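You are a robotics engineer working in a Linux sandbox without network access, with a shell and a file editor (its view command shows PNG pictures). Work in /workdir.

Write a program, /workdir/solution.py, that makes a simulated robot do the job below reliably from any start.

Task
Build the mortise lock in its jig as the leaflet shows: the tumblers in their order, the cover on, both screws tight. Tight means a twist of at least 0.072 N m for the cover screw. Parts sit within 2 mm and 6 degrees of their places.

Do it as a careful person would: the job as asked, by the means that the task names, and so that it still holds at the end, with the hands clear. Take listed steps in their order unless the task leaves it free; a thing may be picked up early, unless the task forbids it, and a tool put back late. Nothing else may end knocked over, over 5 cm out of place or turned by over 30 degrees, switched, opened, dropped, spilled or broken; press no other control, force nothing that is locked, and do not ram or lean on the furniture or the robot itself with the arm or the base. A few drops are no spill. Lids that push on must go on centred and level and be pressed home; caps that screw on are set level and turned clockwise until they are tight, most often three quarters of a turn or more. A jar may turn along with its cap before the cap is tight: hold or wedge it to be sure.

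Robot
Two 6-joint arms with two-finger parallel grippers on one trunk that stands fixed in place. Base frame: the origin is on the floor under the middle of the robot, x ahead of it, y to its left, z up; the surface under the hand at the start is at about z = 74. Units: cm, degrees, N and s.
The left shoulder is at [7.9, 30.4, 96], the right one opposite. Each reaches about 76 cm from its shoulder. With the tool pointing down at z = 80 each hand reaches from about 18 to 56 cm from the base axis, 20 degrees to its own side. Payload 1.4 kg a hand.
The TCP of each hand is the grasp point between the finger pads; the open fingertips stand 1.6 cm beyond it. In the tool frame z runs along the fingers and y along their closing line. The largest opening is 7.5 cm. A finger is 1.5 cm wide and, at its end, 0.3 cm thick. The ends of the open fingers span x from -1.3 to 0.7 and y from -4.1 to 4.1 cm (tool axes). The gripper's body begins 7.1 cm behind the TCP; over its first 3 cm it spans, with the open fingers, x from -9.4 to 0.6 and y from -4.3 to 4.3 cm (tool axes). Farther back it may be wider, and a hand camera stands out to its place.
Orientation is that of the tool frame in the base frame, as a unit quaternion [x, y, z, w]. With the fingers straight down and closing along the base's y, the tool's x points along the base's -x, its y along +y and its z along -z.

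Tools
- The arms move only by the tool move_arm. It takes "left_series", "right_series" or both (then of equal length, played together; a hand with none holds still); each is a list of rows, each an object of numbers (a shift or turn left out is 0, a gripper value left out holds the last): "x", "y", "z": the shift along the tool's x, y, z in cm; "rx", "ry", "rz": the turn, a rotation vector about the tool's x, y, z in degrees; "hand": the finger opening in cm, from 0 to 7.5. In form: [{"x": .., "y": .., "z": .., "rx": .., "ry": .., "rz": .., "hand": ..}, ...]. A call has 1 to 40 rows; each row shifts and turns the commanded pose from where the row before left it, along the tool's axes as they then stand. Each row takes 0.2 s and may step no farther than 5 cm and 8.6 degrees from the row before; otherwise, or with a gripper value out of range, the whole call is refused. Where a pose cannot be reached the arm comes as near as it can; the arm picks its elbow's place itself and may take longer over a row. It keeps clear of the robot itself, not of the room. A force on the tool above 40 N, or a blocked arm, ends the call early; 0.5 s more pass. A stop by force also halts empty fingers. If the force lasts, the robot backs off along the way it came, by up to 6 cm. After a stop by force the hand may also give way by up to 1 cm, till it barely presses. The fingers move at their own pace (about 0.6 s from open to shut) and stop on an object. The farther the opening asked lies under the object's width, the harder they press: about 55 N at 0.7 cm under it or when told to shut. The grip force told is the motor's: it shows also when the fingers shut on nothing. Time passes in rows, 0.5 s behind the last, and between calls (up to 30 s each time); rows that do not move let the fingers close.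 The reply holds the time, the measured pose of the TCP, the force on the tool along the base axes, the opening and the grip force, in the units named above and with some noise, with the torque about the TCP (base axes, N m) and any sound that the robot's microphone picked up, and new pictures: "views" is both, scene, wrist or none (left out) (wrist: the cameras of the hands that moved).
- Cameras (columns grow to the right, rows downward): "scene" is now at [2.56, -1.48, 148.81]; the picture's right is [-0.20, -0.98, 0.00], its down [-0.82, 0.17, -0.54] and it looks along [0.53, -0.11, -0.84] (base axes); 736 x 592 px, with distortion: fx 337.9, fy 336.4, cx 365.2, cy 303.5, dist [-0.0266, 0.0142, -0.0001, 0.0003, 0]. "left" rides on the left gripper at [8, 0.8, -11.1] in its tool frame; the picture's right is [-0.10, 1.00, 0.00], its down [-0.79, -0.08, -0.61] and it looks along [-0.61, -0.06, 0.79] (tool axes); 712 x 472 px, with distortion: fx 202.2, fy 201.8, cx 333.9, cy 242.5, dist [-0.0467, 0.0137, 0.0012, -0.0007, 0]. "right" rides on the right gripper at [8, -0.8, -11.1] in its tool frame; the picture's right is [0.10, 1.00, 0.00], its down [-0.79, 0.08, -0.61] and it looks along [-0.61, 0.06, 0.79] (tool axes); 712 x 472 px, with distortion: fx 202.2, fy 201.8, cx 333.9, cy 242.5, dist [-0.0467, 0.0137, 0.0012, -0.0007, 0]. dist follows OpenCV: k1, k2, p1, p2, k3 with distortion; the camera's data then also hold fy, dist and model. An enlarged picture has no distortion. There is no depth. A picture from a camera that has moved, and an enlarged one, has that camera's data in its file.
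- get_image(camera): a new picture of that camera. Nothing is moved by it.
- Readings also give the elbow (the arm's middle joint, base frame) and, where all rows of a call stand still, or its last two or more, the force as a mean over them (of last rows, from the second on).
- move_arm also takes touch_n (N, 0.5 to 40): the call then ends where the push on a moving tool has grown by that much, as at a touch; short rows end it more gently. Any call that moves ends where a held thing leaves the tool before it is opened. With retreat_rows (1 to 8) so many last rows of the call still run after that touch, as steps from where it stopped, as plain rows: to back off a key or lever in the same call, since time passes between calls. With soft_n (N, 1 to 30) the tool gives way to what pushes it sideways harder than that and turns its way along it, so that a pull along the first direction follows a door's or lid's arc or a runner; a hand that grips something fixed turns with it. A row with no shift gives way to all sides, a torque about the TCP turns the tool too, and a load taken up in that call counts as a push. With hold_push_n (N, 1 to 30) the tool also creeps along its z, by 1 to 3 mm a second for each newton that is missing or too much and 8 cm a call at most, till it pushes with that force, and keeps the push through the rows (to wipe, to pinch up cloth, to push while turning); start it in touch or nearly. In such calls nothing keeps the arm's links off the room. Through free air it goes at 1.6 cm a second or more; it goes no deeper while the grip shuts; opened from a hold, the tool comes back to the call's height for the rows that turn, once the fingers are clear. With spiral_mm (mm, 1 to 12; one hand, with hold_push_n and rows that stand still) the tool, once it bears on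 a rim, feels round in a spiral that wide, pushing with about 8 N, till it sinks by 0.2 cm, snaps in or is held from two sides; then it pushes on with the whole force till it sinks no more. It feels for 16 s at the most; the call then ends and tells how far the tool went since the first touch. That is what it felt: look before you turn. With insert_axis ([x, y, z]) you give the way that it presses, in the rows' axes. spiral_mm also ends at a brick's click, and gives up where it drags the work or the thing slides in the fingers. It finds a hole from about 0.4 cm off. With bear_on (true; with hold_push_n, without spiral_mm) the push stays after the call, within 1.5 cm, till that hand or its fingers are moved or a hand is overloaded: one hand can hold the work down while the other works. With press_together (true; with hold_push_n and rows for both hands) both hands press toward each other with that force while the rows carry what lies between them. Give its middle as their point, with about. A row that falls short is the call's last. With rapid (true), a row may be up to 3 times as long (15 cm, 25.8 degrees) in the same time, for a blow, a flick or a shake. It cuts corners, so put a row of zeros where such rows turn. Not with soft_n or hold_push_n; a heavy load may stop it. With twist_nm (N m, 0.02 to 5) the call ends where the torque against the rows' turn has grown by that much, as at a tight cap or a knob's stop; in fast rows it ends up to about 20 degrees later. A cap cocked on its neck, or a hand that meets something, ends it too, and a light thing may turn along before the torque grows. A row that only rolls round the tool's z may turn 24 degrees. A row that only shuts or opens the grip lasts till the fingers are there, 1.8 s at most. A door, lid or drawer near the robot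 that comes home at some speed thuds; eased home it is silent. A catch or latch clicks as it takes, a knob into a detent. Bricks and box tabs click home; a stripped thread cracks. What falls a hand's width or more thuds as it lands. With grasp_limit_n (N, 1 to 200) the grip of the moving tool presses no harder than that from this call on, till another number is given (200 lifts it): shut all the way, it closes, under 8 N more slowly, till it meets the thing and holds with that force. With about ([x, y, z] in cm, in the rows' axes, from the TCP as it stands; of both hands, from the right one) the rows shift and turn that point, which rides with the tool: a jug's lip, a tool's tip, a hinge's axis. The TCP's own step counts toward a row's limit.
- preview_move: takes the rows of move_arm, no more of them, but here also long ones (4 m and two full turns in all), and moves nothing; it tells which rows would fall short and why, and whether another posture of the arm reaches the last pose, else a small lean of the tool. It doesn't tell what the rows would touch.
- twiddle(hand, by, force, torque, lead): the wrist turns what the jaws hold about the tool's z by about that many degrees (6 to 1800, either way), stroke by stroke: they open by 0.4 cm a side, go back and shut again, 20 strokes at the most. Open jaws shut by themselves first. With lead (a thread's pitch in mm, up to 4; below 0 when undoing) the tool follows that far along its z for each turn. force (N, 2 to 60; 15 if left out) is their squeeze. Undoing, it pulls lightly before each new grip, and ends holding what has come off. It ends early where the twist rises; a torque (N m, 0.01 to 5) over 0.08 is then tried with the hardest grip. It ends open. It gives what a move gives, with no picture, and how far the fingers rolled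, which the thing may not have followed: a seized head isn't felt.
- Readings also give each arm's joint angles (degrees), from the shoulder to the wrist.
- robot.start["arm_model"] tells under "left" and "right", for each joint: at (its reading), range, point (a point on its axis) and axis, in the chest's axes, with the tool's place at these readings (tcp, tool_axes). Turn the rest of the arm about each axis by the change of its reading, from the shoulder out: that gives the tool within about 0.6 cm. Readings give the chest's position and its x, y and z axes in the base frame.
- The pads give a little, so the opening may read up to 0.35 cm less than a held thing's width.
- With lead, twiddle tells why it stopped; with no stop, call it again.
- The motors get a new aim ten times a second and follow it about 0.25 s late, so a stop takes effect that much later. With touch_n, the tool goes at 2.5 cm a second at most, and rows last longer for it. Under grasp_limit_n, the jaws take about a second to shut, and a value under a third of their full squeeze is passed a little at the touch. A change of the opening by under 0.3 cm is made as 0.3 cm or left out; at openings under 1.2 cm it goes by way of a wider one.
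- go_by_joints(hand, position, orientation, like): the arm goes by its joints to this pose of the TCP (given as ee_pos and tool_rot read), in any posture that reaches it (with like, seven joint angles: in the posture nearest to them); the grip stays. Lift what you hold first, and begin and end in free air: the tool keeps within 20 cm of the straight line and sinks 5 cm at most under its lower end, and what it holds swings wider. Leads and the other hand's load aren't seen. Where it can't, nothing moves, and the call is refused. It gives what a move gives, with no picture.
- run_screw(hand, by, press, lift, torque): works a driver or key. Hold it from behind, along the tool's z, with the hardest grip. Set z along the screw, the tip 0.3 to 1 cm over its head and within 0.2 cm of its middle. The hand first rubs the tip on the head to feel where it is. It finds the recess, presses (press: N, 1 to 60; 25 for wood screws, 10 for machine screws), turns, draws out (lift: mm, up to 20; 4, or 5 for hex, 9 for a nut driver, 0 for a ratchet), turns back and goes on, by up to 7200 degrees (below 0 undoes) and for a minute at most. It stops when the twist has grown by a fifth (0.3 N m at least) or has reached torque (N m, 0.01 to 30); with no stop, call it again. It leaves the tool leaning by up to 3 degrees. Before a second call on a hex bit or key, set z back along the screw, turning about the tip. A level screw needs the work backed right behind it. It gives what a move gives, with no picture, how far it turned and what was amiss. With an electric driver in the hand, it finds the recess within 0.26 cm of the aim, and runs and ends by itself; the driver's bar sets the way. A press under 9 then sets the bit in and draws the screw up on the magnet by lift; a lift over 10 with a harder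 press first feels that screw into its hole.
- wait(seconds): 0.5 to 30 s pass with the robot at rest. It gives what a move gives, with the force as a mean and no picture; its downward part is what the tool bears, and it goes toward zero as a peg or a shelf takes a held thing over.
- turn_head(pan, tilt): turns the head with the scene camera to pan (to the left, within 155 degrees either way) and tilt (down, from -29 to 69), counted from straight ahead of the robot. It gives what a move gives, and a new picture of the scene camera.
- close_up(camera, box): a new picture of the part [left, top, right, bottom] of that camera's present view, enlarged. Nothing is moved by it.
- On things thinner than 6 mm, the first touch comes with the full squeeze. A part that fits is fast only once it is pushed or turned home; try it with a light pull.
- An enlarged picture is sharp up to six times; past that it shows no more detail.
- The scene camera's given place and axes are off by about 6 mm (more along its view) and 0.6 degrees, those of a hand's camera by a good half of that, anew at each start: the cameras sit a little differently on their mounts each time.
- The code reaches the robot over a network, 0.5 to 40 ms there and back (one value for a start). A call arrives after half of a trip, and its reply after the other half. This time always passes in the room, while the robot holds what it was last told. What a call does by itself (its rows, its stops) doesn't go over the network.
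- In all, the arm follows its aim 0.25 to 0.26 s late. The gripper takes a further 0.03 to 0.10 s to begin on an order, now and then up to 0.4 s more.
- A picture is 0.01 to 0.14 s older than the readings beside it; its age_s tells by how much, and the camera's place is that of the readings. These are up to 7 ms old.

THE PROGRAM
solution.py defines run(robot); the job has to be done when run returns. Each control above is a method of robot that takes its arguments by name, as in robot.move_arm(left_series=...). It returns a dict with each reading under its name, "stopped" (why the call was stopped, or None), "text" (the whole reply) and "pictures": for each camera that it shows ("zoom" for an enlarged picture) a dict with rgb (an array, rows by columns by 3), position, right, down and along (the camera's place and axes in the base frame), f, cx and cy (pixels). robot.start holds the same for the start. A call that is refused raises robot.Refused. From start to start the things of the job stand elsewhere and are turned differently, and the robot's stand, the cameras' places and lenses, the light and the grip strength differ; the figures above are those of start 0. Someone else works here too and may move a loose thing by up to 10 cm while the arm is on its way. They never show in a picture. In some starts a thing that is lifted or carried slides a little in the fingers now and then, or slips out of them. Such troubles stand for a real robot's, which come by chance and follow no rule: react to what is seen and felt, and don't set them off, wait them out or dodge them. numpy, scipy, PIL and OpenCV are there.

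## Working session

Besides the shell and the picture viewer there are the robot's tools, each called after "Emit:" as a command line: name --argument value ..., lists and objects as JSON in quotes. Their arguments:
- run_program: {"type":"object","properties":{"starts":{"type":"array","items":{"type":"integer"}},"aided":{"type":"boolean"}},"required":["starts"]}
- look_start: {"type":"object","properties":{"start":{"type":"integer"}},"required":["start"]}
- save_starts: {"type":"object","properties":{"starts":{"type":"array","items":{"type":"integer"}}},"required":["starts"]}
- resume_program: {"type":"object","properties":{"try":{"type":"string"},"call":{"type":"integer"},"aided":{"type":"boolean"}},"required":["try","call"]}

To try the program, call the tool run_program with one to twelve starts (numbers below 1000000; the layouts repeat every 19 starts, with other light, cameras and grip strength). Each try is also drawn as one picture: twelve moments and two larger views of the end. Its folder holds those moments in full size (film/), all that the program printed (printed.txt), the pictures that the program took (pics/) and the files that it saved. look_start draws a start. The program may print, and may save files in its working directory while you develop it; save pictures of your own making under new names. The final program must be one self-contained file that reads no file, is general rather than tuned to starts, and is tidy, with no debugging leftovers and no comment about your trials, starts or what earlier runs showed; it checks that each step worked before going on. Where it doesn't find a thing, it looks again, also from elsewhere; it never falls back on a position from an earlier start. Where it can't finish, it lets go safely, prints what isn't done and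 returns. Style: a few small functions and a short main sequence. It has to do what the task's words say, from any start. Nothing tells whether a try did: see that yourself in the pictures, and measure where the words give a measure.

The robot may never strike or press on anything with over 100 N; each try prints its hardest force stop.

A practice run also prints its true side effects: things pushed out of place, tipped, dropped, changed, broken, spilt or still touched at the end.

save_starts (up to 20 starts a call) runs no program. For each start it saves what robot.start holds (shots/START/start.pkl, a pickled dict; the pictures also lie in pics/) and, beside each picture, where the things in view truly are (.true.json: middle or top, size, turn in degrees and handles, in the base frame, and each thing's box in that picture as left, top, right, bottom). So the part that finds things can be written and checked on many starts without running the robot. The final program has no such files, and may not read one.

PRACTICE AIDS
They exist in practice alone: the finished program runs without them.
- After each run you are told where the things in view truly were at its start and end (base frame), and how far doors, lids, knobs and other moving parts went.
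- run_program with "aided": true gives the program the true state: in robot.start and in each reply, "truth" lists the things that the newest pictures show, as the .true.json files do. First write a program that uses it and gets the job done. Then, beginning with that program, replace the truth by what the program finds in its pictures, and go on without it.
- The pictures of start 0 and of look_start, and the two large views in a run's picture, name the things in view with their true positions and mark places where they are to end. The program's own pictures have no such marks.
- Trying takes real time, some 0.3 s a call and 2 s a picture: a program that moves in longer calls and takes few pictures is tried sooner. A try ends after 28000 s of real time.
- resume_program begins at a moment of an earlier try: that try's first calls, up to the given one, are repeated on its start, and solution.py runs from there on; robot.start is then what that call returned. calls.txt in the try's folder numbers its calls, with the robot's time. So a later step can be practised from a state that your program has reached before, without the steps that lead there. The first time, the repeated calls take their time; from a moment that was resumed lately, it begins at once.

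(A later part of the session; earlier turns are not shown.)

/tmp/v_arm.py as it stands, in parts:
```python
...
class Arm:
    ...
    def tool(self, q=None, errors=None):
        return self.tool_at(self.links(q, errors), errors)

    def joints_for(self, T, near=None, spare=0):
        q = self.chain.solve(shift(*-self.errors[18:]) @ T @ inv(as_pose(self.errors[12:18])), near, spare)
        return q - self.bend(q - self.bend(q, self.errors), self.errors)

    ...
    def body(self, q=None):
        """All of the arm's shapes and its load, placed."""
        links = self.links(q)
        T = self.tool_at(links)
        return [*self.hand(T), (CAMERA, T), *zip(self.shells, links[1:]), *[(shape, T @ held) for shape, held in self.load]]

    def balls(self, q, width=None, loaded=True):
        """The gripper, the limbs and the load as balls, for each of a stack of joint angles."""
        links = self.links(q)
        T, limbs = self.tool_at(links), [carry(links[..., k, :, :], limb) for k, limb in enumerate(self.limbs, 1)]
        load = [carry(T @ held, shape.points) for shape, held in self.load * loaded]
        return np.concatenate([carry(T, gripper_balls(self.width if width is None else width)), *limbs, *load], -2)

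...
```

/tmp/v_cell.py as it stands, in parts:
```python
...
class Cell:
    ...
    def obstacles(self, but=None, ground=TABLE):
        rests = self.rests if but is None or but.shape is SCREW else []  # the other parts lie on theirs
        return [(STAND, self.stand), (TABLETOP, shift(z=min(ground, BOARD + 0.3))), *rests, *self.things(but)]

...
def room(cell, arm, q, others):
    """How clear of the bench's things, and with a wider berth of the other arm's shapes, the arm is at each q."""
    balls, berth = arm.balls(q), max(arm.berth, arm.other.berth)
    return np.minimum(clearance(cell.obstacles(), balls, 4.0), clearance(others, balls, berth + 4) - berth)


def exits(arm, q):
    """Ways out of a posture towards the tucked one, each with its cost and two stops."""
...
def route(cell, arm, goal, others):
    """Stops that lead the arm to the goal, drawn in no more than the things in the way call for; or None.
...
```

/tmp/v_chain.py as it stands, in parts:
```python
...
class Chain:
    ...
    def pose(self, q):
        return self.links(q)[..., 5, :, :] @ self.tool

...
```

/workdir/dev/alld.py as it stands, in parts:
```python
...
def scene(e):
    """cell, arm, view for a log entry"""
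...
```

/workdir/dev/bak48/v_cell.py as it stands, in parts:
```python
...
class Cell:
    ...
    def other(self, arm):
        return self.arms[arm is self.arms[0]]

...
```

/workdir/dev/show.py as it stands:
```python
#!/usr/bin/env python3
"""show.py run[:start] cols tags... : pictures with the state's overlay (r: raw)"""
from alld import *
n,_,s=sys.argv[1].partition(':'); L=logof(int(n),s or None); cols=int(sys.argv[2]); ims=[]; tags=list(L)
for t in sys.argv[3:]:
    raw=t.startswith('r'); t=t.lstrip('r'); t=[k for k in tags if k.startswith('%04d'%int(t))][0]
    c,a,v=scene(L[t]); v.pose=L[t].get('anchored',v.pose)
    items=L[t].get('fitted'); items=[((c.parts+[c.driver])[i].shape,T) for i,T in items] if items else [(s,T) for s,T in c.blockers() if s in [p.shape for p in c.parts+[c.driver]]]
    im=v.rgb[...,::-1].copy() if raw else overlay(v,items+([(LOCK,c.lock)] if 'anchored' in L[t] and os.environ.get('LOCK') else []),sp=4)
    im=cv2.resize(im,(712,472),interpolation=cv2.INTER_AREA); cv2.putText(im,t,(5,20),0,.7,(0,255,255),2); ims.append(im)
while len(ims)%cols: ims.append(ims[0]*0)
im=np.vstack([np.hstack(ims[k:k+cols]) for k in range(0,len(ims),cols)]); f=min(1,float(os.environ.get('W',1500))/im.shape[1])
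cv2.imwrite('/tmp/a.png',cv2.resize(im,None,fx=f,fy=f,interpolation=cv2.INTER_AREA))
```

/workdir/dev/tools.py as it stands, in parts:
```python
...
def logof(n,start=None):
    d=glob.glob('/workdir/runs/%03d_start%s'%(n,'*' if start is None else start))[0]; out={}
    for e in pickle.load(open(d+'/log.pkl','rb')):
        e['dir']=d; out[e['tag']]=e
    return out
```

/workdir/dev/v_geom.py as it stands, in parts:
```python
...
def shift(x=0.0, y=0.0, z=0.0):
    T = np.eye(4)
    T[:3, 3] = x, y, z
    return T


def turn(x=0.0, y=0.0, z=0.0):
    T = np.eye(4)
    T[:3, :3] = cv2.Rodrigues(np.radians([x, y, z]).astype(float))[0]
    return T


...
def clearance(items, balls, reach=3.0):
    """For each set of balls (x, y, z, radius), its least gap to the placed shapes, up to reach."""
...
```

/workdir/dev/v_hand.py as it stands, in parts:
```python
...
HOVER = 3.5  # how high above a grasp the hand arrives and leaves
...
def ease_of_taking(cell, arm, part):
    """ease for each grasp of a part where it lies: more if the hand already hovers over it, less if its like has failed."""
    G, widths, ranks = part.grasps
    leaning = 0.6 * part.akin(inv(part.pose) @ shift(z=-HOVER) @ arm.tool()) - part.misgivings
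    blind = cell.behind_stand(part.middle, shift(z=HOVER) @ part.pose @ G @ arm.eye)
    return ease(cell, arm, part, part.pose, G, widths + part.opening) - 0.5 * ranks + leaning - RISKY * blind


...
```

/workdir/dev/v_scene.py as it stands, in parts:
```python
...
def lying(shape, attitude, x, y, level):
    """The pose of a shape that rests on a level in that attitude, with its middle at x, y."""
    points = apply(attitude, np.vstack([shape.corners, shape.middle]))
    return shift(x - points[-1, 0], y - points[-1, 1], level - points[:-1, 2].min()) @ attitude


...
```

```bash
cd /workdir/dev; cat > t69.py <<'E'
from alld import *
np.set_printoptions(precision=2,suppress=True,linewidth=200)
L=logof(69,'166'); tags=[t for t in L if t[:4].isdigit() and 540<int(t[:4])<560]; print(tags)
c,a,v=scene(L[tags[-1]] if int(tags[-1][:4])<550 else L[[t for t in tags if int(t[:4])<=548][-1]])
for arm in c.arms:
    print(arm.side,arm.q,arm.tool()[:3,3],'room',room(c,arm,arm.q,arm.other.body()),clearance(c.obstacles(),arm.balls(arm.q)),clearance(arm.other.body(),arm.balls(arm.q),20),'to park',route(c,arm,arm.parked,arm.other.body()) is not None, arm.chain.low,arm.chain.high)
    for cost,p,r in exits(arm,arm.q):
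        path=np.vstack([np.linspace(arm.q,p,8),np.linspace(p,r,12)[1:],np.linspace(r,arm.parked,12)[1:]]); b=arm.balls(path)
        print('  ',cost,clearance(c.obstacles(),b).round(1)[::2],clearance(arm.other.body(),b,9).min().round(1))
E
python3 t69.py; ./lg 069_start166 | grep -n "free way" | awk '{print $NF,$(NF-5)}' | sort | uniq -c
```

```text
['0541l', '0543r', '0545r', '0548r']
left [80.72  0.08 96.15 79.05 90.28  0.46] [  8.71  51.55 101.36] room 4.0 3.0 20 to park True [-110.  -83.   30.  -83.    7. -113.] [110. 113. 170.  83. 173. 113.]
   0 [3. 3. 3. 3. 3. 3. 3. 3. 3. 3. 3. 3. 3. 3. 3.] 9
   0.2 [3. 3. 3. 3. 3. 3. 3. 3. 3. 3. 3. 3. 3. 3. 3.] 9
   0.5 [3. 3. 3. 3. 3. 3. 3. 3. 3. 3. 3. 3. 3. 3. 3.] 9
   1 [3. 3. 3. 3. 3. 3. 3. 3. 3. 3. 3. 3. 3. 3. 3.] 9
   1.1 [3. 3. 3. 3. 3. 3. 3. 3. 3. 3. 3. 3. 3. 3. 3.] 9
   1.8 [3. 3. 3. 3. 3. 3. 3. 3. 3. 3. 3. 3. 3. 3. 3.] 9
right [ 47.56  24.06 112.24  45.22  87.75   1.89] [24.89 -9.55 82.75] room 3.5324608838404172 3.0 20 to park True [-110.  -83.   30.  -83.    7. -113.] [110. 113. 170.  83. 173. 113.]
   0 [3. 3. 3. 3. 3. 3. 3. 3. 3. 3. 3. 3. 3. 3. 3.] 9
   0.2 [3. 3. 3. 3. 3. 3. 3. 3. 3. 3. 3. 3. 3. 3. 3.] 9
   0.5 [3. 3. 3. 3. 3. 3. 3. 3. 3. 3. 3. 3. 3. 3. 3.] 9
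   1 [3. 3. 3. 3. 3. 3. 3. 3. 3. 3. 3. 3. 3. 3. 3.] 9
   1.1 [3. 3. 3. 3. 3. 3. 3. 3. 3. 3. 3. 3. 3. 3. 3.] 9
   1.8 [3. 3. 3. 3. 3. 3. 3. 3. 3. 3. 3. 3. 3. 3. 3.] 9
   1.1 [3. 3. 3. 3. 3. 3. 3. 3. 3. 3. 3. 3. 3. 3. 3.] 9
   1.8 [3. 3. 3. 3. 3. 3. 3. 3. 3. 3. 3. 3. 3. 3. 3.] 9
   1.1 [3. 3. 3. 3. 3. 3. 3. 3. 3. 3. 3. 3. 3. 3. 3.] 9
   1.8 [3. 3. 3. 3. 3. 3. 3. 3. 3. 3. 3. 3. 3. 3. 3.] 9
     10 way') left
     34 way') right
      1 way')) left
      2 way')) right
```

```bash
cd /workdir/dev; ./lg 069_start166 "^left_\|^right_\|^right j\|^chest\|^head\| lock [01]\|guesses\|noted\|refine\|BLOCKED\|settle\|grip 0\|seated\|TRUE" | awk '$1>555' | uniq -f1 -c | cut -c1-200 | head -70
```

```text
      1 556 travel:1260 < approach:1599 < shift_part:2057 < fit_part:2076 < persist:2099 Setback('the left arm finds no free way')
      1 556 choose_move rocker left w 3.7039838338347764 pick h-162 t-12 place h123 t-12 e102
      1 557 travel:1260 < approach:1599 < shift_part:2057 < fit_part:2076 < persist:2099 Setback('the left arm finds no free way')
      1 557 choose_move rocker left w 3.7039838338347764 pick h-162 t-12 place h123 t-12 e102
      1 558 travel:1260 < approach:1599 < shift_part:2057 < fit_part:2076 < persist:2099 Setback('the left arm finds no free way')
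      1 558 FAILED rocker persist:2105 < run:2287 Setback(Setback('the left arm finds no free way'))
      1 558 ===== deadbolt
      1 558 choose_move deadbolt right w 3.4 pick h-115 t13 place h91 t12 e90
      1 560 spot deadbolt True [38.78 -59.23 74.89] yaw 154 down [-.01 -.02 -1. ]
      1 560 choose_move deadbolt right w 3.4 pick h-116 t13 place h91 t12 e90
      1 569 at grasp [-.48 .27 -.02]
      1 571 grip 5.37 5.37 .4
      1 572 grasp:1645 < shift_part:2060 < fit_part:2076 < persist:2099 Setback('the fingers did not close on the deadbolt')
      1 572 choose_move deadbolt right w 3.4 pick h-116 t31 place h91 t30 e97
      1 574 spot deadbolt True [38.87 -59.38 75.03] yaw 155 down [-.01 -.02 -1. ]
      1 574 choose_move deadbolt right w 3.4 pick h-115 t31 place h91 t30 e97
      1 580 at grasp [-.03 -.03 .38]
      1 585 DROP seat deadbolt [48.45 -16.71 79.67] lock [50.07 -11.13 75.07]
      1 586 grip 4.83 4.83 .0
      1 586 deliver:2277 < shift_part:2061 < fit_part:2076 < persist:2099 Blocked('let fall')
      1 589 post_observer h-90 t45 [. 29. 27.] own [-2. -13. 15.]
      1 591 rummaged [16.22] [17.43 12.21 10.1 ] [.73 .5 .49]
      1 591 spot deadbolt True [48.07 -15.53 76.6 ] yaw 8 down [.02 -.69 .72]
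      1 591 choose_move deadbolt right w 1.47 pick h9 t34 place h-30 t36 e83
      1 593 post_observer h69 t-15 [-7. 8. 18.] own [-16. -7. 7.]
      1 595 rummaged [16.18] [14.59 11.53 8.68] [.67 .64 .43]
      1 595 spot deadbolt True [48. -15.48 76.61] yaw 11 down [-. -.62 .79]
      1 595 choose_move deadbolt right w 1.18 pick h11 t24 place h-10 t24 e65
      1 596 post_observer h69 t-15 [-7. 8. 18.] own [-11. -9. 8.]
      1 598 rummaged [15.31] [14.84 12.04 11.81] [.68 .6 .49]
      1 598 spot deadbolt True [48.07 -15.46 76.59] yaw 12 down [. -.66 .75]
      1 607 at grasp [.02 .34 1.24]
      1 609 grip 2.18 2.07 .0
      1 610 grasp:1645 < shift_part:2060 < fit_part:2076 < persist:2099 Setback('the fingers did not close on the deadbolt')
      1 610 choose_move deadbolt right w 1.47 pick h12 t12 place h-30 t12 e77
      1 612 post_observer h70 t0 [-9. 3. 19.] own [-12. -11. 10.]
      1 614 rummaged [21.12 14.94] [19.57 14.9 2.91] [.85 .63 .53]
      1 614 spot deadbolt True [46.28 -15.67 76.21] yaw 3 down [-.24 .02 -.97]
      1 614 choose_move deadbolt right w 3.4 pick h3 t38 place h1 t24 e105
      1 617 post_observer h-90 t45 [-. 29. 26.] own [-17. -1. 7.]
      1 619 rummaged [18.92] [17.29 14.14 4.3 ] [.86 .61 .77]
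      1 619 spot deadbolt True [46.24 -15.69 76.21] yaw 3 down [-.24 .02 -.97]
      1 623 at grasp [.04 -.02 .09]
      1 628 post_observer h-90 t60 [1. 28. 15.] own [-15. -1. 10.]
      1 640 grip 3.95 3.94 .0
      1 643 ===== brass tumbler
      1 643 choose_move brass tumbler right w 2.2 pick h-6 t19 place h1 t18 e88
      1 645 spot brass tumbler True [39.99 -35.72 75.36] yaw -7 down [-.01 .01 -1. ]
      1 645 choose_move brass tumbler right w 2.2 pick h-7 t18 place h1 t18 e88
      1 651 at grasp [. -. .04]
      1 655 DROP way brass tumbler [46.04 -28.32 81.21] lock [50.07 -11.13 75.07]
      1 656 grip 3.61 3.6 .0
      1 656 deliver:2277 < shift_part:2061 < fit_part:2076 < persist:2099 Blocked('let fall')
      1 671 choose_move brass tumbler right w 2.2 pick h-2 t2 place h-20 t0 e94
      1 673 spot brass tumbler True [46.13 -28.37 74.6 ] yaw -2 down [-.01 .01 -1. ]
      1 673 choose_move brass tumbler right w 1.96 pick h-2 t13 place h-20 t12 e105
      1 676 at grasp [-.05 -. .15]
      1 684 grip 3.02 3.01 .1
      1 685 choose_move brass tumbler right w 2.2 pick h-20 t19 place h1 t18 e88
      1 687 spot brass tumbler True [36.21 -53.92 74.23] yaw -20 down [-.01 .01 -1. ]
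      1 687 choose_move brass tumbler right w 2.2 pick h-20 t19 place h1 t18 e88
      1 693 at grasp [-.23 .09 .24]
      1 698 post_observer h-49 t45 [-3. 30. 25.] own [-13. -1. 11.]
      1 713 grip 2.71 2.69 .0
      1 716 ===== black tumbler
      1 716 choose_move black tumbler right w 2.2 pick h-5 t14 place h1 t12 e77
      1 718 spot black tumbler True [39.08 -41.15 75.66] yaw -7 down [.01 .01 -1. ]
      1 718 choose_move black tumbler right w 2.2 pick h-7 t11 place h1 t12 e77
      1 723 at grasp [.04 -.02 .04]
      1 727 DROP seat black tumbler [50.06 -15.75 79.92] lock [50.07 -11.13 75.07]
```

```bash
cd /workdir/dev; ./lg 069_start166 "^left_\|^right_\|^right j\|^chest\|^head\| lock [01]\|guesses\|noted\|refine\|BLOCKED\|settle\|grip 0\|seated\|TRUE" | awk '$1>727' | uniq -f1 -c | cut -c1-200 | head -24; cat > t69.py <<'E'
from alld import *
np.set_printoptions(precision=2,suppress=True,linewidth=200)
L=logof(69,'166')
def report(c,arm,q):
    print(arm.side,q,arm.tool(q)[:3,3],'room',room(c,arm,q,arm.other.body()),clearance(c.obstacles(),arm.balls(q)),clearance(arm.other.body(),arm.balls(q),20))
    for cost,p,r in exits(arm,q):
        path=np.vstack([np.linspace(q,p,8),np.linspace(p,r,12)[1:],np.linspace(r,arm.parked,12)[1:]]); b=arm.balls(path)
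        print('  ',cost,clearance(c.obstacles(),b).round(1)[::2],clearance(arm.other.body(),b,9).min().round(1))
c,a,v=scene(L['0548r']); p=c.parts[6]; p.pose=L['0548r'].get('fitted',[(0,None)])[0][1]
if p.pose is None: p.pose=lying(p.shape,turn(z=1)@turn(x=180),30.84,-7.22,74.3)
c.top=None
arm=c.arms[0]; G,w,r=p.grasps; e=ease_of_taking(c,arm,p)
k=[i for i in np.argsort(-e)[:400] if abs(w[i]-3.704)<.01 and abs(np.degrees(np.arctan2(-(p.pose@G[i])[0,1],(p.pose@G[i])[1,1]))+162)<3]
print(k,e[k]); report(c,arm,arm.joints_for(shift(z=HOVER)@p.pose@G[k[0]]))
tags=[t for t in L if t[:4].isdigit() and 728<int(t[:4])<760]; print(tags)
c,a,v=scene(L[tags[-1]]); report(c,c.arms[1],c.arms[1].q)
E
python3 t69.py
```

```text
      1 728 grip 3.61 3.6 .0
      1 728 deliver:2277 < shift_part:2061 < fit_part:2076 < persist:2099 Blocked('let fall')
      1 730 post_observer h-50 t45 [-2. 30. 25.] own [-12. -1. 18.]
      1 732 rummaged [11.9] [12.4 8.44 8.68] [.81 .8 .78]
      1 732 spot black tumbler True [50.4 -18.12 76.36] yaw -41 down [.23 -.81 .54]
      1 732 choose_move black tumbler None
      1 734 post_observer h30 t30 [-25. 5. 19.] own [-. 1. 20.]
      1 736 rummaged [11.42 11.16 10.67] [14.25 13.69 11.84] [.74 .73 .62]
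      1 736 spot black tumbler True [50.43 -17.92 76.61] yaw -40 down [.27 -.91 .31]
      4 736 choose_move black tumbler None
      1 736 approach:1612 < shift_part:2057 < fit_part:2076 < persist:2099 Setback('the black tumbler cannot be reached')
     10 738 travel:1260 < park:1269 < take_stock:1299 < search_for:1579 < shift_part:2056 < fit_part:2076 < persist:2099 Setback('the right arm finds no free way')
      1 747 FAILED black tumbler persist:2105 < run:2287 Setback(Setback('the right arm finds no free way'))
     12 748 travel:1260 < park:1269 < stand_down:2117 < persist:2099 Setback('the right arm finds no free way')
      1 759 persist:2105 < run:2289 Setback(Setback('the right arm finds no free way'))
      1 759 ===== end
     12 760 travel:1260 < park:1269 < stand_down:2117 < persist:2099 Setback('the right arm finds no free way')
[] []Traceback (most recent call last):
  File "/workdir/dev/t69.py", line 14, in <module>
    print(k,e[k]); report(c,arm,arm.joints_for(shift(z=HOVER)@p.pose@G[k[0]]))
                                                                       ~^^^
IndexError: list index out of range
```

```bash
cd /workdir/dev; cat > t69.py <<'E'
from alld import *
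np.set_printoptions(precision=2,suppress=True,linewidth=200)
L=logof(69,'166')
def report(c,arm,q):
    print(arm.side,q,arm.tool(q)[:3,3],'room',room(c,arm,q,arm.other.body()),clearance(c.obstacles(),arm.balls(q)),clearance(arm.other.body(),arm.balls(q),20))
    for cost,p,r in exits(arm,q):
        path=np.vstack([np.linspace(q,p,8),np.linspace(p,r,12)[1:],np.linspace(r,arm.parked,12)[1:]]); b=arm.balls(path)
        print('  ',cost,clearance(c.obstacles(),b).round(1)[::2],clearance(arm.other.body(),b,9).min().round(1))
c,a,v=scene(L['0548r']); p=c.parts[6]; p.pose=lying(p.shape,turn(z=1)@turn(x=180),30.84,-7.22,74.3)
arm=c.arms[0]; G,w,r=p.grasps; e=ease_of_taking(c,arm,p)
k=[i for i in np.argsort(-e)[:400] if abs(w[i]-3.704)<.01 and np.isfinite(e[i])]
for i in k[:4]:
    q=arm.joints_for(shift(z=HOVER)@p.pose@G[i]); print(i,e[i],route(c,arm,q,arm.other.body(arm.other.parked)) is not None); 
    if route(c,arm,q,arm.other.body(arm.other.parked)) is None: report(c,arm,q)
c,a,v=scene(L['end']); report(c,c.arms[1],c.arms[1].q); report(c,c.arms[0],c.arms[0].q)
E
python3 t69.py
```

```text
right [ 1.49 57.56 49.02 73.87 88.18 75.54] [ 53.34 -24.7   85.07] room 2.2162293903452652 2.2162293903452652 20
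   0 [2.2 2.2 2.2 2.2 2.2 2.2 2.2 2.2 2.2 2.2 3.  3.  3.  3.  3. ] 9
   0.2 [2.2 2.2 2.2 2.2 2.3 2.3 2.3 2.3 2.3 2.3 3.  3.  3.  3.  3. ] 9
   0.5 [2.2 2.2 2.2 2.2 2.3 2.3 2.5 3.  3.  3.  3.  3.  3.  3.  3. ] 9
   1 [2.2 2.2 2.2 2.2 2.3 3.  3.  3.  3.  3.  3.  3.  3.  3.  3. ] 9
   1.1 [ 2.2 -2.2  0.2  2.4  3.   3.   3.   3.   3.   3.   3.   3.   3.   3.   3. ] 9
   1.8 [ 2.2 -2.2  0.2  2.4  3.   3.   3.   3.   3.   3.   3.   3.   3.   3.   3. ] 9
left [80.03  0.5  94.76 80.1  89.99 -0.07] [  8.98  51.75 101.61] room 4.0 3.0 20
   0 [3. 3. 3. 3. 3. 3. 3. 3. 3. 3. 3. 3. 3. 3. 3.] 9
   0.2 [3. 3. 3. 3. 3. 3. 3. 3. 3. 3. 3. 3. 3. 3. 3.] 9
   0.5 [3. 3. 3. 3. 3. 3. 3. 3. 3. 3. 3. 3. 3. 3. 3.] 9
   1 [3. 3. 3. 3. 3. 3. 3. 3. 3. 3. 3. 3. 3. 3. 3.] 9
   1.1 [3. 3. 3. 3. 3. 3. 3. 3. 3. 3. 3. 3. 3. 3. 3.] 9
   1.8 [3. 3. 3. 3. 3. 3. 3. 3. 3. 3. 3. 3. 3. 3. 3.] 9
```

```bash
cd /workdir/dev; ./lg 069_start157 "^left_\|^right_\|^right j\|^chest\|^head\| lock [01]\|guesses\|noted\|BLOCKED\|settle\|post_obs" | awk '$1>880 && $1<1100' | uniq -f1 -c | cut -c7-170 | head -90
```

```text
1 883 refine 0882r,0883l q .84 [-.01 . .01 -.32 .34 .02]
1 883 seated True [.06 .06 .07 -.16 .13 .08]
1 883 seated True c [.06 .06 .07 -.16 .13 .08]
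1 885 grip 1.22 1.2 .0
1 888 refine 0887r,0888l q .85 [.05 -. .06 -.08 .06 -.37]
1 888 seated True [.05 -. .06 -.08 .06 -.37]
1 888 ===== spring
1 888 choose_move spring left w 1.2 pick h0 t42 place h-0 t42 e66
1 890 refine 0890l q .87 [.05 -.14 . .04 .67 6.63]
1 890 seated False [-5.09 19.38 -.54 .01 -.17 -.11]
1 890 spot spring True [49.17 15.42 75.12] yaw 180 down [. . -1.]
1 890 TRUE @890 [48.0, 15.1, 75.1] yaw -90.0 tilt 9
1 890 choose_move spring left w 1.2 pick h-0 t42 place h-0 t42 e66
1 895 at grasp [.25 .05 .15]
1 896 grip 0 1.04 55.0
1 898 refine 0898l q .76 [-.32 -.04 -.25 -1.29 1.14 -.91]
1 900 DROP seat spring [53.7 -4.3 78.12] lock [51.07 -9.75 75.06]
1 901 grip 2.54 2.55 .1
1 901 deliver:2277 < shift_part:2061 < fit_part:2076 < persist:2099 Blocked('let fall')
1 902 grip 0 .0 37.5
1 906 refine 0905l,0906r q .76 [.03 -.02 .04 3.19 1.85 -.12]
1 906 refine 0905l,0906r q .77 [.02 -.04 .06 1.1 -.7 -1.29]
1 906 refine 0905l,0906r q .76 [.02 .04 -.02 -.51 -2.63 -1.23]
1 906 rummaged [11.43 11.14 11.57 11.35 11.67 11.1 ] [11.14 11.35 11.1 ] [.76 .77 .76]
1 906 seated False [. -2.75 -.01 -.18 .54 39.93]
1 906 spot spring True [54.26 -6.72 75.65] yaw 40 down [.01 -. -1. ]
1 906 TRUE @906 [53.7, -7.0, 75.6] yaw 129.0 tilt 134
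1 906 choose_move spring right w 1.2 pick h40 t36 place h-0 t36 e86
1 911 refine 0910r,0911l q .79 [.02 . -.04 -2.38 -1.87 .34]
1 911 refine 0910r,0911l q .77 [-.01 -.02 -. -1.27 3.54 .51]
1 911 refine 0910r,0911l q .79 [.07 .04 -.04 .92 -.12 .62]
1 911 rummaged [11.95 12.31 11.94 12.03 11.35 11.97] [12.31 12.03 11.97] [.79 .77 .79]
1 911 seated False [-.02 -2.77 .02 .32 1.17 38.55]
1 911 spot spring True [54.24 -6.74 75.68] yaw 38 down [.02 -.01 -1. ]
1 911 TRUE @911 [53.7, -7.0, 75.6] yaw 129.0 tilt 134
1 911 choose_move spring right w 1.2 pick h38 t35 place h-0 t36 e86
1 915 at grasp [-.02 .01 .01]
1 916 grip 0 1.04 55.3
1 918 refine 0918r q .86 [.03 .05 -.07 .59 .82 -.25]
1 923 refine 0922r,0923l q .86 [-.06 -.01 .03 .33 .26 -.37]
1 929 refine 0928r,0929l q .83 [-.01 . .03 -.15 1.21 .77]
1 939 refine 0938r,0939l q .83 [-.02 -.04 .01 -.63 2.59 -1.76]
1 939 seated False [.07 -.02 1.42 -.68 2.52 -1.13]
1 942 refine 0941r,0942l q .78 [.04 .01 -.01 -.75 3.76 .4 ]
1 942 seated False [.12 .04 1.37 -.87 3.24 1.07]
1 945 refine 0944r,0945l q .84 [-.01 .02 -.01 -.45 5.23 .85]
1 945 seated False [.12 .08 1.3 -.95 4.17 1.16]
1 948 refine 0947r,0948l q .84 [-.03 -. -.01 .17 5.79 .03]
1 948 seated False [.13 .09 1.3 -.27 4.62 .26]
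1 951 refine 0950r,0951l q .84 [.06 -.01 .01 .09 3.03 -.3 ]
1 951 seated False [.28 .1 1.35 .08 1.76 -.35]
1 952 try_entry:1752 < lower_in:1776 < put_in:1818 < deliver:2044 < deliver:2270 < shift_part:2061 < fit_part:2076 < persist:2099 Setback('the spring sits badly in 
1 953 grip 0 1.04 55.2
1 958 grip 1.44 1.46 .1
1 959 choose_move spring right w 1.2 pick h38 t31 place h-0 t30 e77
1 963 refine 0962r,0963l q .81 [.02 .02 -.05 -2.03 .07 2.02]
1 963 refine 0962r,0963l q .82 [.02 .01 -.04 -3.05 -.96 .15]
1 963 refine 0962r,0963l q .82 [.02 -.02 -.05 -4.37 -.46 .93]
1 963 rummaged [11.74 12.82 11.67 12.69 11.52 12.49] [12.82 12.69 12.49] [.81 .82 .82]
1 963 seated False [-.14 -2.51 .02 .65 .73 37.52]
1 963 spot spring True [54.11 -6.48 75.68] yaw 37 down [.01 -.01 -1. ]
1 963 TRUE @963 [53.6, -6.7, 75.6] yaw 129.0 tilt 124
1 963 choose_move spring right w 1.2 pick h37 t36 place h-0 t36 e85
1 967 at grasp [. -.04 .08]
1 968 grip 0 1.04 54.5
1 970 refine 0970r q .83 [.06 .07 -.2 .54 .57 -.67]
1 974 refine 0973r,0974l q .85 [. -.01 -. .13 .06 -.25]
1 978 refine 0977r,0978l q .81 [. . .02 -.36 1.33 .7 ]
1 984 refine 0983r,0984l q .81 [-.01 . -. -.36 4.27 -.01]
1 984 seated False [.13 .01 1.36 -.23 4.21 .48]
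1 987 refine 0986r,0987l q .83 [-.02 -.02 -.04 -.88 4.68 -.74]
1 987 seated False [.12 .01 1.31 -1.13 4.12 -.46]
1 990 refine 0989r,0990l q .83 [-. .01 -.01 -.18 4.11 .32]
1 990 seated False [.13 .05 1.32 -.86 3.26 .5 ]
1 993 refine 0992r,0993l q .86 [-. . -.02 .27 5.24 .45]
1 993 seated False [.13 .08 1.32 -.35 3.88 .11]
1 996 refine 0995r,0996l q .85 [-.02 -.01 .02 -.47 2.45 .12]
1 996 seated False [.14 .07 1.36 -.36 1.35 .06]
1 997 try_entry:1752 < lower_in:1776 < put_in:1818 < deliver:2044 < deliver:2270 < shift_part:2061 < fit_part:2076 < persist:2099 Setback('the spring sits badly in 
1 998 grip 0 1.04 54.9
1 1003 grip 1.44 1.46 .2
1 1004 choose_move spring right w 1.2 pick h37 t30 place h-0 t30 e77
1 1008 refine 1007r,1008l q .82 [.08 .06 -.04 -5.01 -.37 -.56]
1 1008 refine 1007r,1008l q .82 [.07 .05 -.04 -6.42 -1.46 .51]
1 1008 refine 1007r,1008l q .82 [.07 .03 -.06 -2.45 1.39 .04]
1 1008 rummaged [11.95 12.06 11.73 12. 12. 11.88] [12.06 12. 11.88] [.82 .82 .82]
1 1008 seated False [-.23 -2.28 .02 -.65 -1.55 38.29]
1 1008 spot spring True [54.03 -6.25 75.68] yaw -142 down [.02 -.02 -1. ]
1 1008 TRUE @1008 [53.5, -6.4, 75.6] yaw 128.0 tilt 124
1 1008 choose_move spring right w 1.2 pick h38 t31 place h-0 t30 e77
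```

```bash
cd /workdir/dev; ls ../runs/069_start157 | grep -v "^p_" | head; grep -h "END\|FAILED" ../runs/069_start157/log.txt | cut -c1-700; for d in ../runs/06[4-9]_*; do awk '/===== latch/{f=1} /===== spring/{f=0} f&&/noted True/{print}' $d/log.txt | tail -1 | sed 's/.*\[ *//' | awk '{printf "%s ",$1}'; done; echo; for d in ../runs/06[4-8]_*; do awk '/===== spring/{f=1} /===== follower/{f=0} f&&/seated False/{n++} END{printf "%d ",n}' $d/log.txt; done
```

```text
calls.txt
film
film.png
log.pkl
log.txt
pics
printed.txt
solution.py
start.pkl
[735 3783s] FAILED switch persist:2105 < run:2287 Setback(Setback('the switch is not to be seen'))
[1584 5612s] FAILED spring persist:2105 < run:2287 Setback(Setback('the right arm cannot reach there'))
-0.13 -0.13 0.05 -0.12 -0.08 -0.04 -0.04 0.06 -0.07 -0.03 -0. -0.09 0.01 0.05 -0.07 -0.04 -0.06 
0 0 0 0 0 0 0 1 1 17 11 6 1 1 1 2 1 23 1 
```

```bash
cd /workdir/dev; LOCK=1 ./show.py 69:157 4 887 888 944 945; ls -la /tmp/a.png
```

```text
-rw-r--r-- 1 agent agent 565452 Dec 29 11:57 /tmp/a.png
```

View /tmp/a.png

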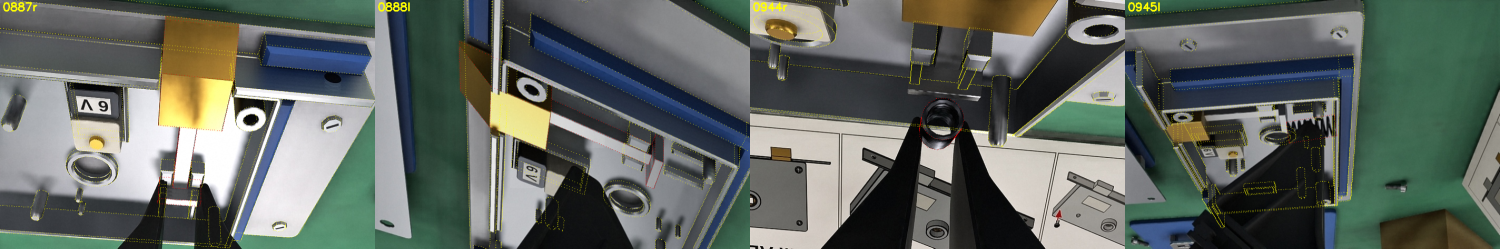

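```bash
cd /workdir/dev; for d in ../runs/06[4-8]_*; do echo "$(basename $d) $(awk '/===== latch/{f=1} /===== spring/{f=0} f&&/noted True/{print}' $d/log.txt | tail -1 | sed 's/.*\[ *//' | tr -s ' ') :: $(awk '/===== spring/{f=1} /===== follower/{f=0} f&&/seated False/{n++} f&&/Setback/{m++} END{printf "%d %d",n,m}' $d/log.txt)"; done; for s in 068_start128 068_start129 068_start133 068_start134 068_start136 068_start139 068_start140 068_start141 068_start142 068_start144 068_start146 068_start149 068_start150 068_start151; do [ -d ../runs/$s ] && n=$(awk '/===== spring/{f=1} /===== follower/{f=0} f&&/seated False/{n++} END{print n}' ../runs/$s/log.txt) && [ ${n:-0} -gt 4 ] && echo $s && awk '/===== spring/{f=1} /===== follower/{f=0} f&&/seated|Setback|choose_move|grip 0/' ../runs/$s/log.txt | sed 's/ [0-9]*s\]//' | tr -s ' ' | cut -c1-110 | head -24; done
```

```text
064_start127  :: 0 0
065_start127  :: 0 0
066_start127  :: 0 0
067_start10  :: 0 0
067_start13  :: 0 0
067_start15  :: 0 0
067_start9  :: 0 0
068_start133 -0.13 0.05 0.06 0.71 0.17 0.16] :: 1 0
068_start134 -0.13 0.02 0.05 0.3 0.15 -0.03] :: 1 0
068_start136 0.05 -0.05 0.06 -0.06 0.18 -0.06] :: 17 1
068_start139 -0.12 0.05 0.05 0.4 0.06 0.25] :: 11 3
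068_start140 -0.08 0.02 0.06 0.9 0.12 0.78] :: 6 0
068_start141 -0.04 0.01 0.06 0. 0.24 0.01] :: 1 0
068_start142 -0.04 -0.04 0.06 -0.26 0.28 -0.18] :: 1 0
068_start144 0.06 -0.01 0.06 -0.07 0. 0.81] :: 1 0
068_start146 -0.07 -0.03 0.07 0.34 0.24 0.36] :: 2 0
068_start149 -0.03 -0.05 0.06 0.24 0.21 0.12] :: 1 0
068_start150 -0. -0.03 0.06 0.07 0.13 0.59] :: 23 11
068_start151 -0.09 -0.04 0.05 0.13 0.19 0.1 ] :: 1 0
068_start136
[141 choose_move spring left w 1.2 pick h1 t35 place h1 t36 e75
[143 seated False [-9.05 19.19 -0.5 0.02 2.26 -4.66]
[143 choose_move spring left w 1.2 pick h-4 t34 place h1 t36 e75
[147 grip 0 1.08 26.7
[171 seated False [ 0.12 -0.18 1.3 0.02 3.21 -2.1 ]
[174 seated False [ 0.09 -0.21 1.42 1.29 -1.8 -1.95]
[177 seated False [ 0.07 -0.19 1.38 0.71 -0.47 -1.4 ]
[180 seated False [ 0.13 -0.22 1.22 0.27 5.42 -2.44]
[183 seated False [ 0.14 -0.17 1.24 1.27 5.41 0.05]
[198 seated False [-0.09 -0.04 0.76 -0.38 0.09 0.18]
[201 seated False [-0.19 -0.2 0.68 0.04 0.08 -0.38]
[204 seated False [-0.2 -0.29 0.6 -0.53 0.33 -0.14]
[207 seated False [-0.05 -0.38 0.51 -0.12 2.47 -0.75]
[210 seated False [ 0.02 -0.6 0.86 -0.23 0.78 -1.27]
[224 seated False [ 0.1 0.06 1.09 0.41 -0.49 -0.67]
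[227 seated False [ 0.06 -0.01 1.22 0.53 -2.07 -0.28]
[230 seated False [ 0.17 -0.02 1.16 0.45 -2.47 0.47]
[233 seated False [ 0.19 -0.01 0.99 0.79 -1.76 -0.88]
[236 seated False [ 0.09 0.1 0.97 -0.73 -1.42 1.01]
[237 try_entry:1627 < lower_in:1651 < put_in:1693 < deliver:1919 < shift_part:1936 < fit_part:1951 < persist:1
[238 grip 0 1.06 26.9
[244 choose_move spring left w 1.2 pick h-3 t36 place h1 t36 e75
[246 seated False [-8.07 19.21 -0.5 0.56 1.11 0.96]
[246 choose_move spring left w 1.2 pick h2 t35 place h1 t36 e75
068_start139
[188 choose_move spring left w 1.2 pick h0 t17 place h-0 t18 e81
[190 seated False [ -6.61 19.73 0.28 38.05 85.97 -33.91]
[190 choose_move spring left w 1.2 pick h-46 t-20 place h42 t45 e118
[192 seated False [ -6.65 19.58 0.26 -8.41 -91.23 -7.26]
[192 choose_move spring left w 1.2 pick h-10 t50 place h-60 t-28 e86
[194 seated False [-6.07 19.49 -0.49 -0.64 2.61 -1.46]
[194 choose_move spring left w 1.2 pick h-2 t15 place h-0 t18 e81
[196 seated False [ -6.62 19.59 0.25 -4.41 -90.26 -3.81]
[196 choose_move spring left w 1.2 pick h-5 t48 place h-60 t-28 e86
[198 seated False [-5.81 19.66 -0.52 0.25 -1.21 11.45]
[198 approach:1489 < shift_part:1932 < fit_part:1951 < persist:1974 Setback('the spring cannot be made out')
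[211 choose_move spring left w 1.2 pick h1 t18 place h-0 t18 e81
[213 seated False [ -6.69 19.32 0.29 -55.95 72.7 56.44]
[213 choose_move spring left w 1.2 pick h73 t-27 place h-22 t46 e112
[215 seated False [ -6.57 19.66 0.27 -3.4 -91.08 -4.63]
[215 choose_move spring left w 1.2 pick h-5 t49 place h119 t-28 e92
[217 seated False [-6.79 19.32 -0.49 -0.07 2.01 2.97]
[217 choose_move spring left w 1.2 pick h3 t4 place h-0 t6 e57
[219 seated False [ -6.59 19.56 0.28 21.66 88.48 -17.66]
[219 choose_move spring left w 1.2 pick h-25 t-19 place h42 t45 e118
[222 approach:1489 < shift_part:1932 < fit_part:1951 < persist:1974 Setback('the spring is not where it was')
[234 choose_move spring left w 1.2 pick h0 t17 place h-0 t18 e81
[236 seated False [ -6.65 19.57 0.28 -10.57 88.26 14.54]
[236 choose_move spring left w 1.2 pick h16 t-17 place h102 t46 e128
068_start140
[153 choose_move spring left w 1.2 pick h1 t35 place h-0 t36 e73
[155 seated False [-5.89 19.72 -0.53 -0.13 1.27 -3.27]
[155 choose_move spring left w 1.2 pick h-3 t35 place h-0 t36 e73
[159 grip 0 1.09 28.3
[174 seated True [-0.32 0.07 -0.08 0.34 5.48 -1.35]
[174 seated False c [-0.32 0.07 -0.08 0.34 5.48 -1.35]
[177 seated True [-0.38 0.02 -0.06 1.1 3.12 -1.56]
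[177 seated False c [-0.38 0.02 -0.06 1.1 3.12 -1.56]
[180 seated True [-0.38 0. -0.03 1.11 2.6 -0.95]
[180 seated False c [-0.38 0. -0.03 1.11 2.6 -0.95]
[183 seated True [-0.38 0.01 -0.06 0.66 4. -0.95]
[183 seated False c [-0.38 0.01 -0.06 0.66 4. -0.95]
[186 seated True [-0.4 0.04 0.09 0.69 7.16 1.98]
[186 seated False c [-0.4 0.04 0.09 0.69 7.16 1.98]
[191 seated True [ 0.01 0.02 -0.17 0. 0.33 1.5 ]
068_start150
[151 choose_move spring left w 1.2 pick h1 t24 place h-0 t24 e81
[153 seated False [-5.81 19.61 -0.54 -0.46 2.07 -5.38]
[153 choose_move spring left w 1.2 pick h-6 t22 place h-0 t24 e81
[158 grip 0 1.08 28.1
[173 seated False [ 0.23 -0.11 1.54 -0.03 -7.27 0.7 ]
[176 seated False [ 0.24 -0.14 1.49 -0.14 -7.86 0.13]
[179 seated False [ 0.25 -0.13 1.45 -0.59 -8.26 1.17]
[182 seated False [ 0.1 -0.04 1.43 -0.3 -4.81 0.54]
[185 seated False [ 0.1 -0.02 1.43 -0.16 -4.8 0.64]
[185 reach:717 < move:722 < try_entry:1643 < lower_in:1651 < put_in:1693 < deliver:1919 < shift_part:1936 < fi
[186 grip 0 1.08 28.4
[186 travel:1143 < put_in:1689 < deliver:1919 < shift_part:1929 < fit_part:1951 < persist:1974 Setback('the le
[187 grip 0 1.08 28.8
[189 grip 0 0.0 11.4
[208 seated False [-6.23 2.97 -0.01 -6.05 0.59 9.79]
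[208 choose_move spring None
[213 seated False [-8.55 3.57 0.5 3.35 0.38 89.98]
[213 choose_move spring left w 1.2 pick h-90 t40 place h-0 t42 e106
[220 seated False [-8.51 3.54 0.61 5.6 -4.56 89.89]
[226 grip 0 0.24 30.7
[228 grasp:1522 < shift_part:1935 < fit_part:1951 < persist:1974 Setback('the fingers did not close on the spr
[228 choose_move spring left w 1.2 pick h-90 t29 place h-0 t36 e99
[233 approach:1489 < shift_part:1932 < fit_part:1951 < persist:1974 Setback('the spring is not where it was')
[260 seated False [-26.82 14.72 -1.07 -0.38 -0.27 89.84]
```

```bash
cd /workdir/dev; awk '/===== spring/{f=1} /===== follower/{f=0} f&&/guesses|spot |refine/' ../runs/068_start139/log.txt | sed 's/ [0-9]*s\]//' | tr -s ' ' | cut -c1-110 | head -40; for d in ../runs/068_*; do awk '/===== spring/{f=1} /===== follower/{f=0} f&&/guesses/{print; exit}' $d/log.txt; done; ./show.py 68:139 4 190 192 194 196
```

```text
[190 guesses ['1.21', '1.20', '1.20', '1.19', '1.19']
[190 refine 0190l q 0.60 [-0. 0. -0. -0.2 0.02 -0.51]
[190 spot spring True [41.43 30. 75.93] yaw -44 down [ 1. -0.03 0.04]
[192 guesses ['1.11', '1.08', '1.08', '1.08', '1.07']
[192 refine 0192l q 0.61 [-0.1 0.27 -0. -0.11 -0.17 -4.26]
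[192 spot spring True [41.38 29.85 75.91] yaw 170 down [ 1. -0.01 0.03]
[194 guesses ['1.21', '1.17', '0.86', '0.86', '0.66']
[194 refine 0194l q 0.87 [ 0.55 0.07 0. 0. 0.17 -4.51]
[194 spot spring True [41.96 29.76 75.16] yaw -2 down [ 0.05 0.01 -1. ]
[196 guesses ['1.27', '1.25', '1.24', '1.23', '1.22']
[196 refine 0196l q 0.63 [ 0.01 0. -0. -0.26 -0.05 -1.75]
[196 spot spring True [41.42 29.86 75.9 ] yaw 175 down [ 1. -0. 0.01]
[198 guesses ['1.17', '1.16', '1.07', '1.03', '0.67']
[198 refine 0198l q 0.62 [ 0.75 0.3 0. 0.02 -0.03 1.51]
[198 spot spring True [42.22 29.93 75.13] yaw 11 down [-0.02 -0. -1. ]
[213 guesses ['1.26', '1.26', '1.25', '1.25', '1.25']
[213 refine 0213l q 0.60 [ -0.02 -0.23 -0. -0.59 -0.62 -16.27]
[213 spot spring True [41.35 29.59 75.94] yaw 71 down [ 1. 0.04 -0.05]
[215 guesses ['1.23', '1.22', '1.21', '1.21', '1.20']
[215 refine 0215l q 0.71 [ 0.02 -0. 0. -0.33 -0.39 -0.32]
[215 spot spring True [41.47 29.93 75.92] yaw 174 down [1. 0.02 0.02]
[217 guesses ['1.25', '1.23', '0.71', '0.70', '0.69']
[217 refine 0217l q 0.59 [-0.31 0.09 0. 0.01 -0.08 -4.93]
[217 spot spring True [41.25 29.59 75.16] yaw -177 down [-0.04 -0. -1. ]
[219 guesses ['1.39', '1.39', '1.38', '1.37', '1.36']
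[219 refine 0219l q 0.67 [-0. 0. 0. 0.11 -0.1 1.24]
[219 spot spring True [41.45 29.83 75.93] yaw -23 down [ 1. -0.04 0.01]
[221 guesses ['1.00', '0.97', '0.95', '0.94', '0.94']
[221 spot spring False
[222 guesses ['1.10', '1.06', '1.05', '1.05', '1.05']
[222 refine 0222l q 0.00 [0. 0. 0. 0. 0. 0.]
[222 spot spring False
[236 guesses ['0.97', '1.20', '1.20', '1.20', '1.19']
[236 refine 0236l q 0.60 [-0. -0. -0. -0.29 0. -4.63]
[236 spot spring True [41.39 29.84 75.93] yaw 18 down [ 1. -0.04 -0.02]
[238 guesses ['1.08', '1.08', '1.30', '1.30', '1.26']
[238 refine 0238l q 0.48 [ 0.03 0.1 -0. -0.04 0.08 -3.74]
[238 spot spring False
[239 guesses ['1.09', '1.05', '1.49', '1.44', '1.37']
[239 refine 0239l q 0.00 [ 0. 0. 0. -0. -0. -0.]
[141 354s]   guesses ['1.55', '1.55', '0.94', '0.94', '0.82']
[208 524s]   guesses ['1.33', '1.32', '1.31', '1.30', '1.28']
[143 346s]   guesses ['1.35', '1.34', '1.02', '1.01', '1.01']
[190 459s]   guesses ['1.21', '1.20', '1.20', '1.19', '1.19']
[155 377s]   guesses ['1.28', '1.26', '0.97', '0.96', '0.94']
[151 410s]   guesses ['1.66', '1.66', '0.97', '0.96', '0.86']
[183 472s]   guesses ['1.30', '1.29', '1.00', '0.98', '0.97']
[176 435s]   guesses ['1.25', '1.24', '1.15', '1.15', '1.14']
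[148 390s]   guesses ['1.35', '1.32', '1.32', '1.32', '1.32']
[183 446s]   guesses ['1.27', '1.26', '0.93', '0.93', '0.93']
[153 392s]   guesses ['1.26', '1.22', '1.12', '1.12', '1.10']
[167 439s]   guesses ['1.40', '1.37', '0.91', '0.86', '0.83']
```

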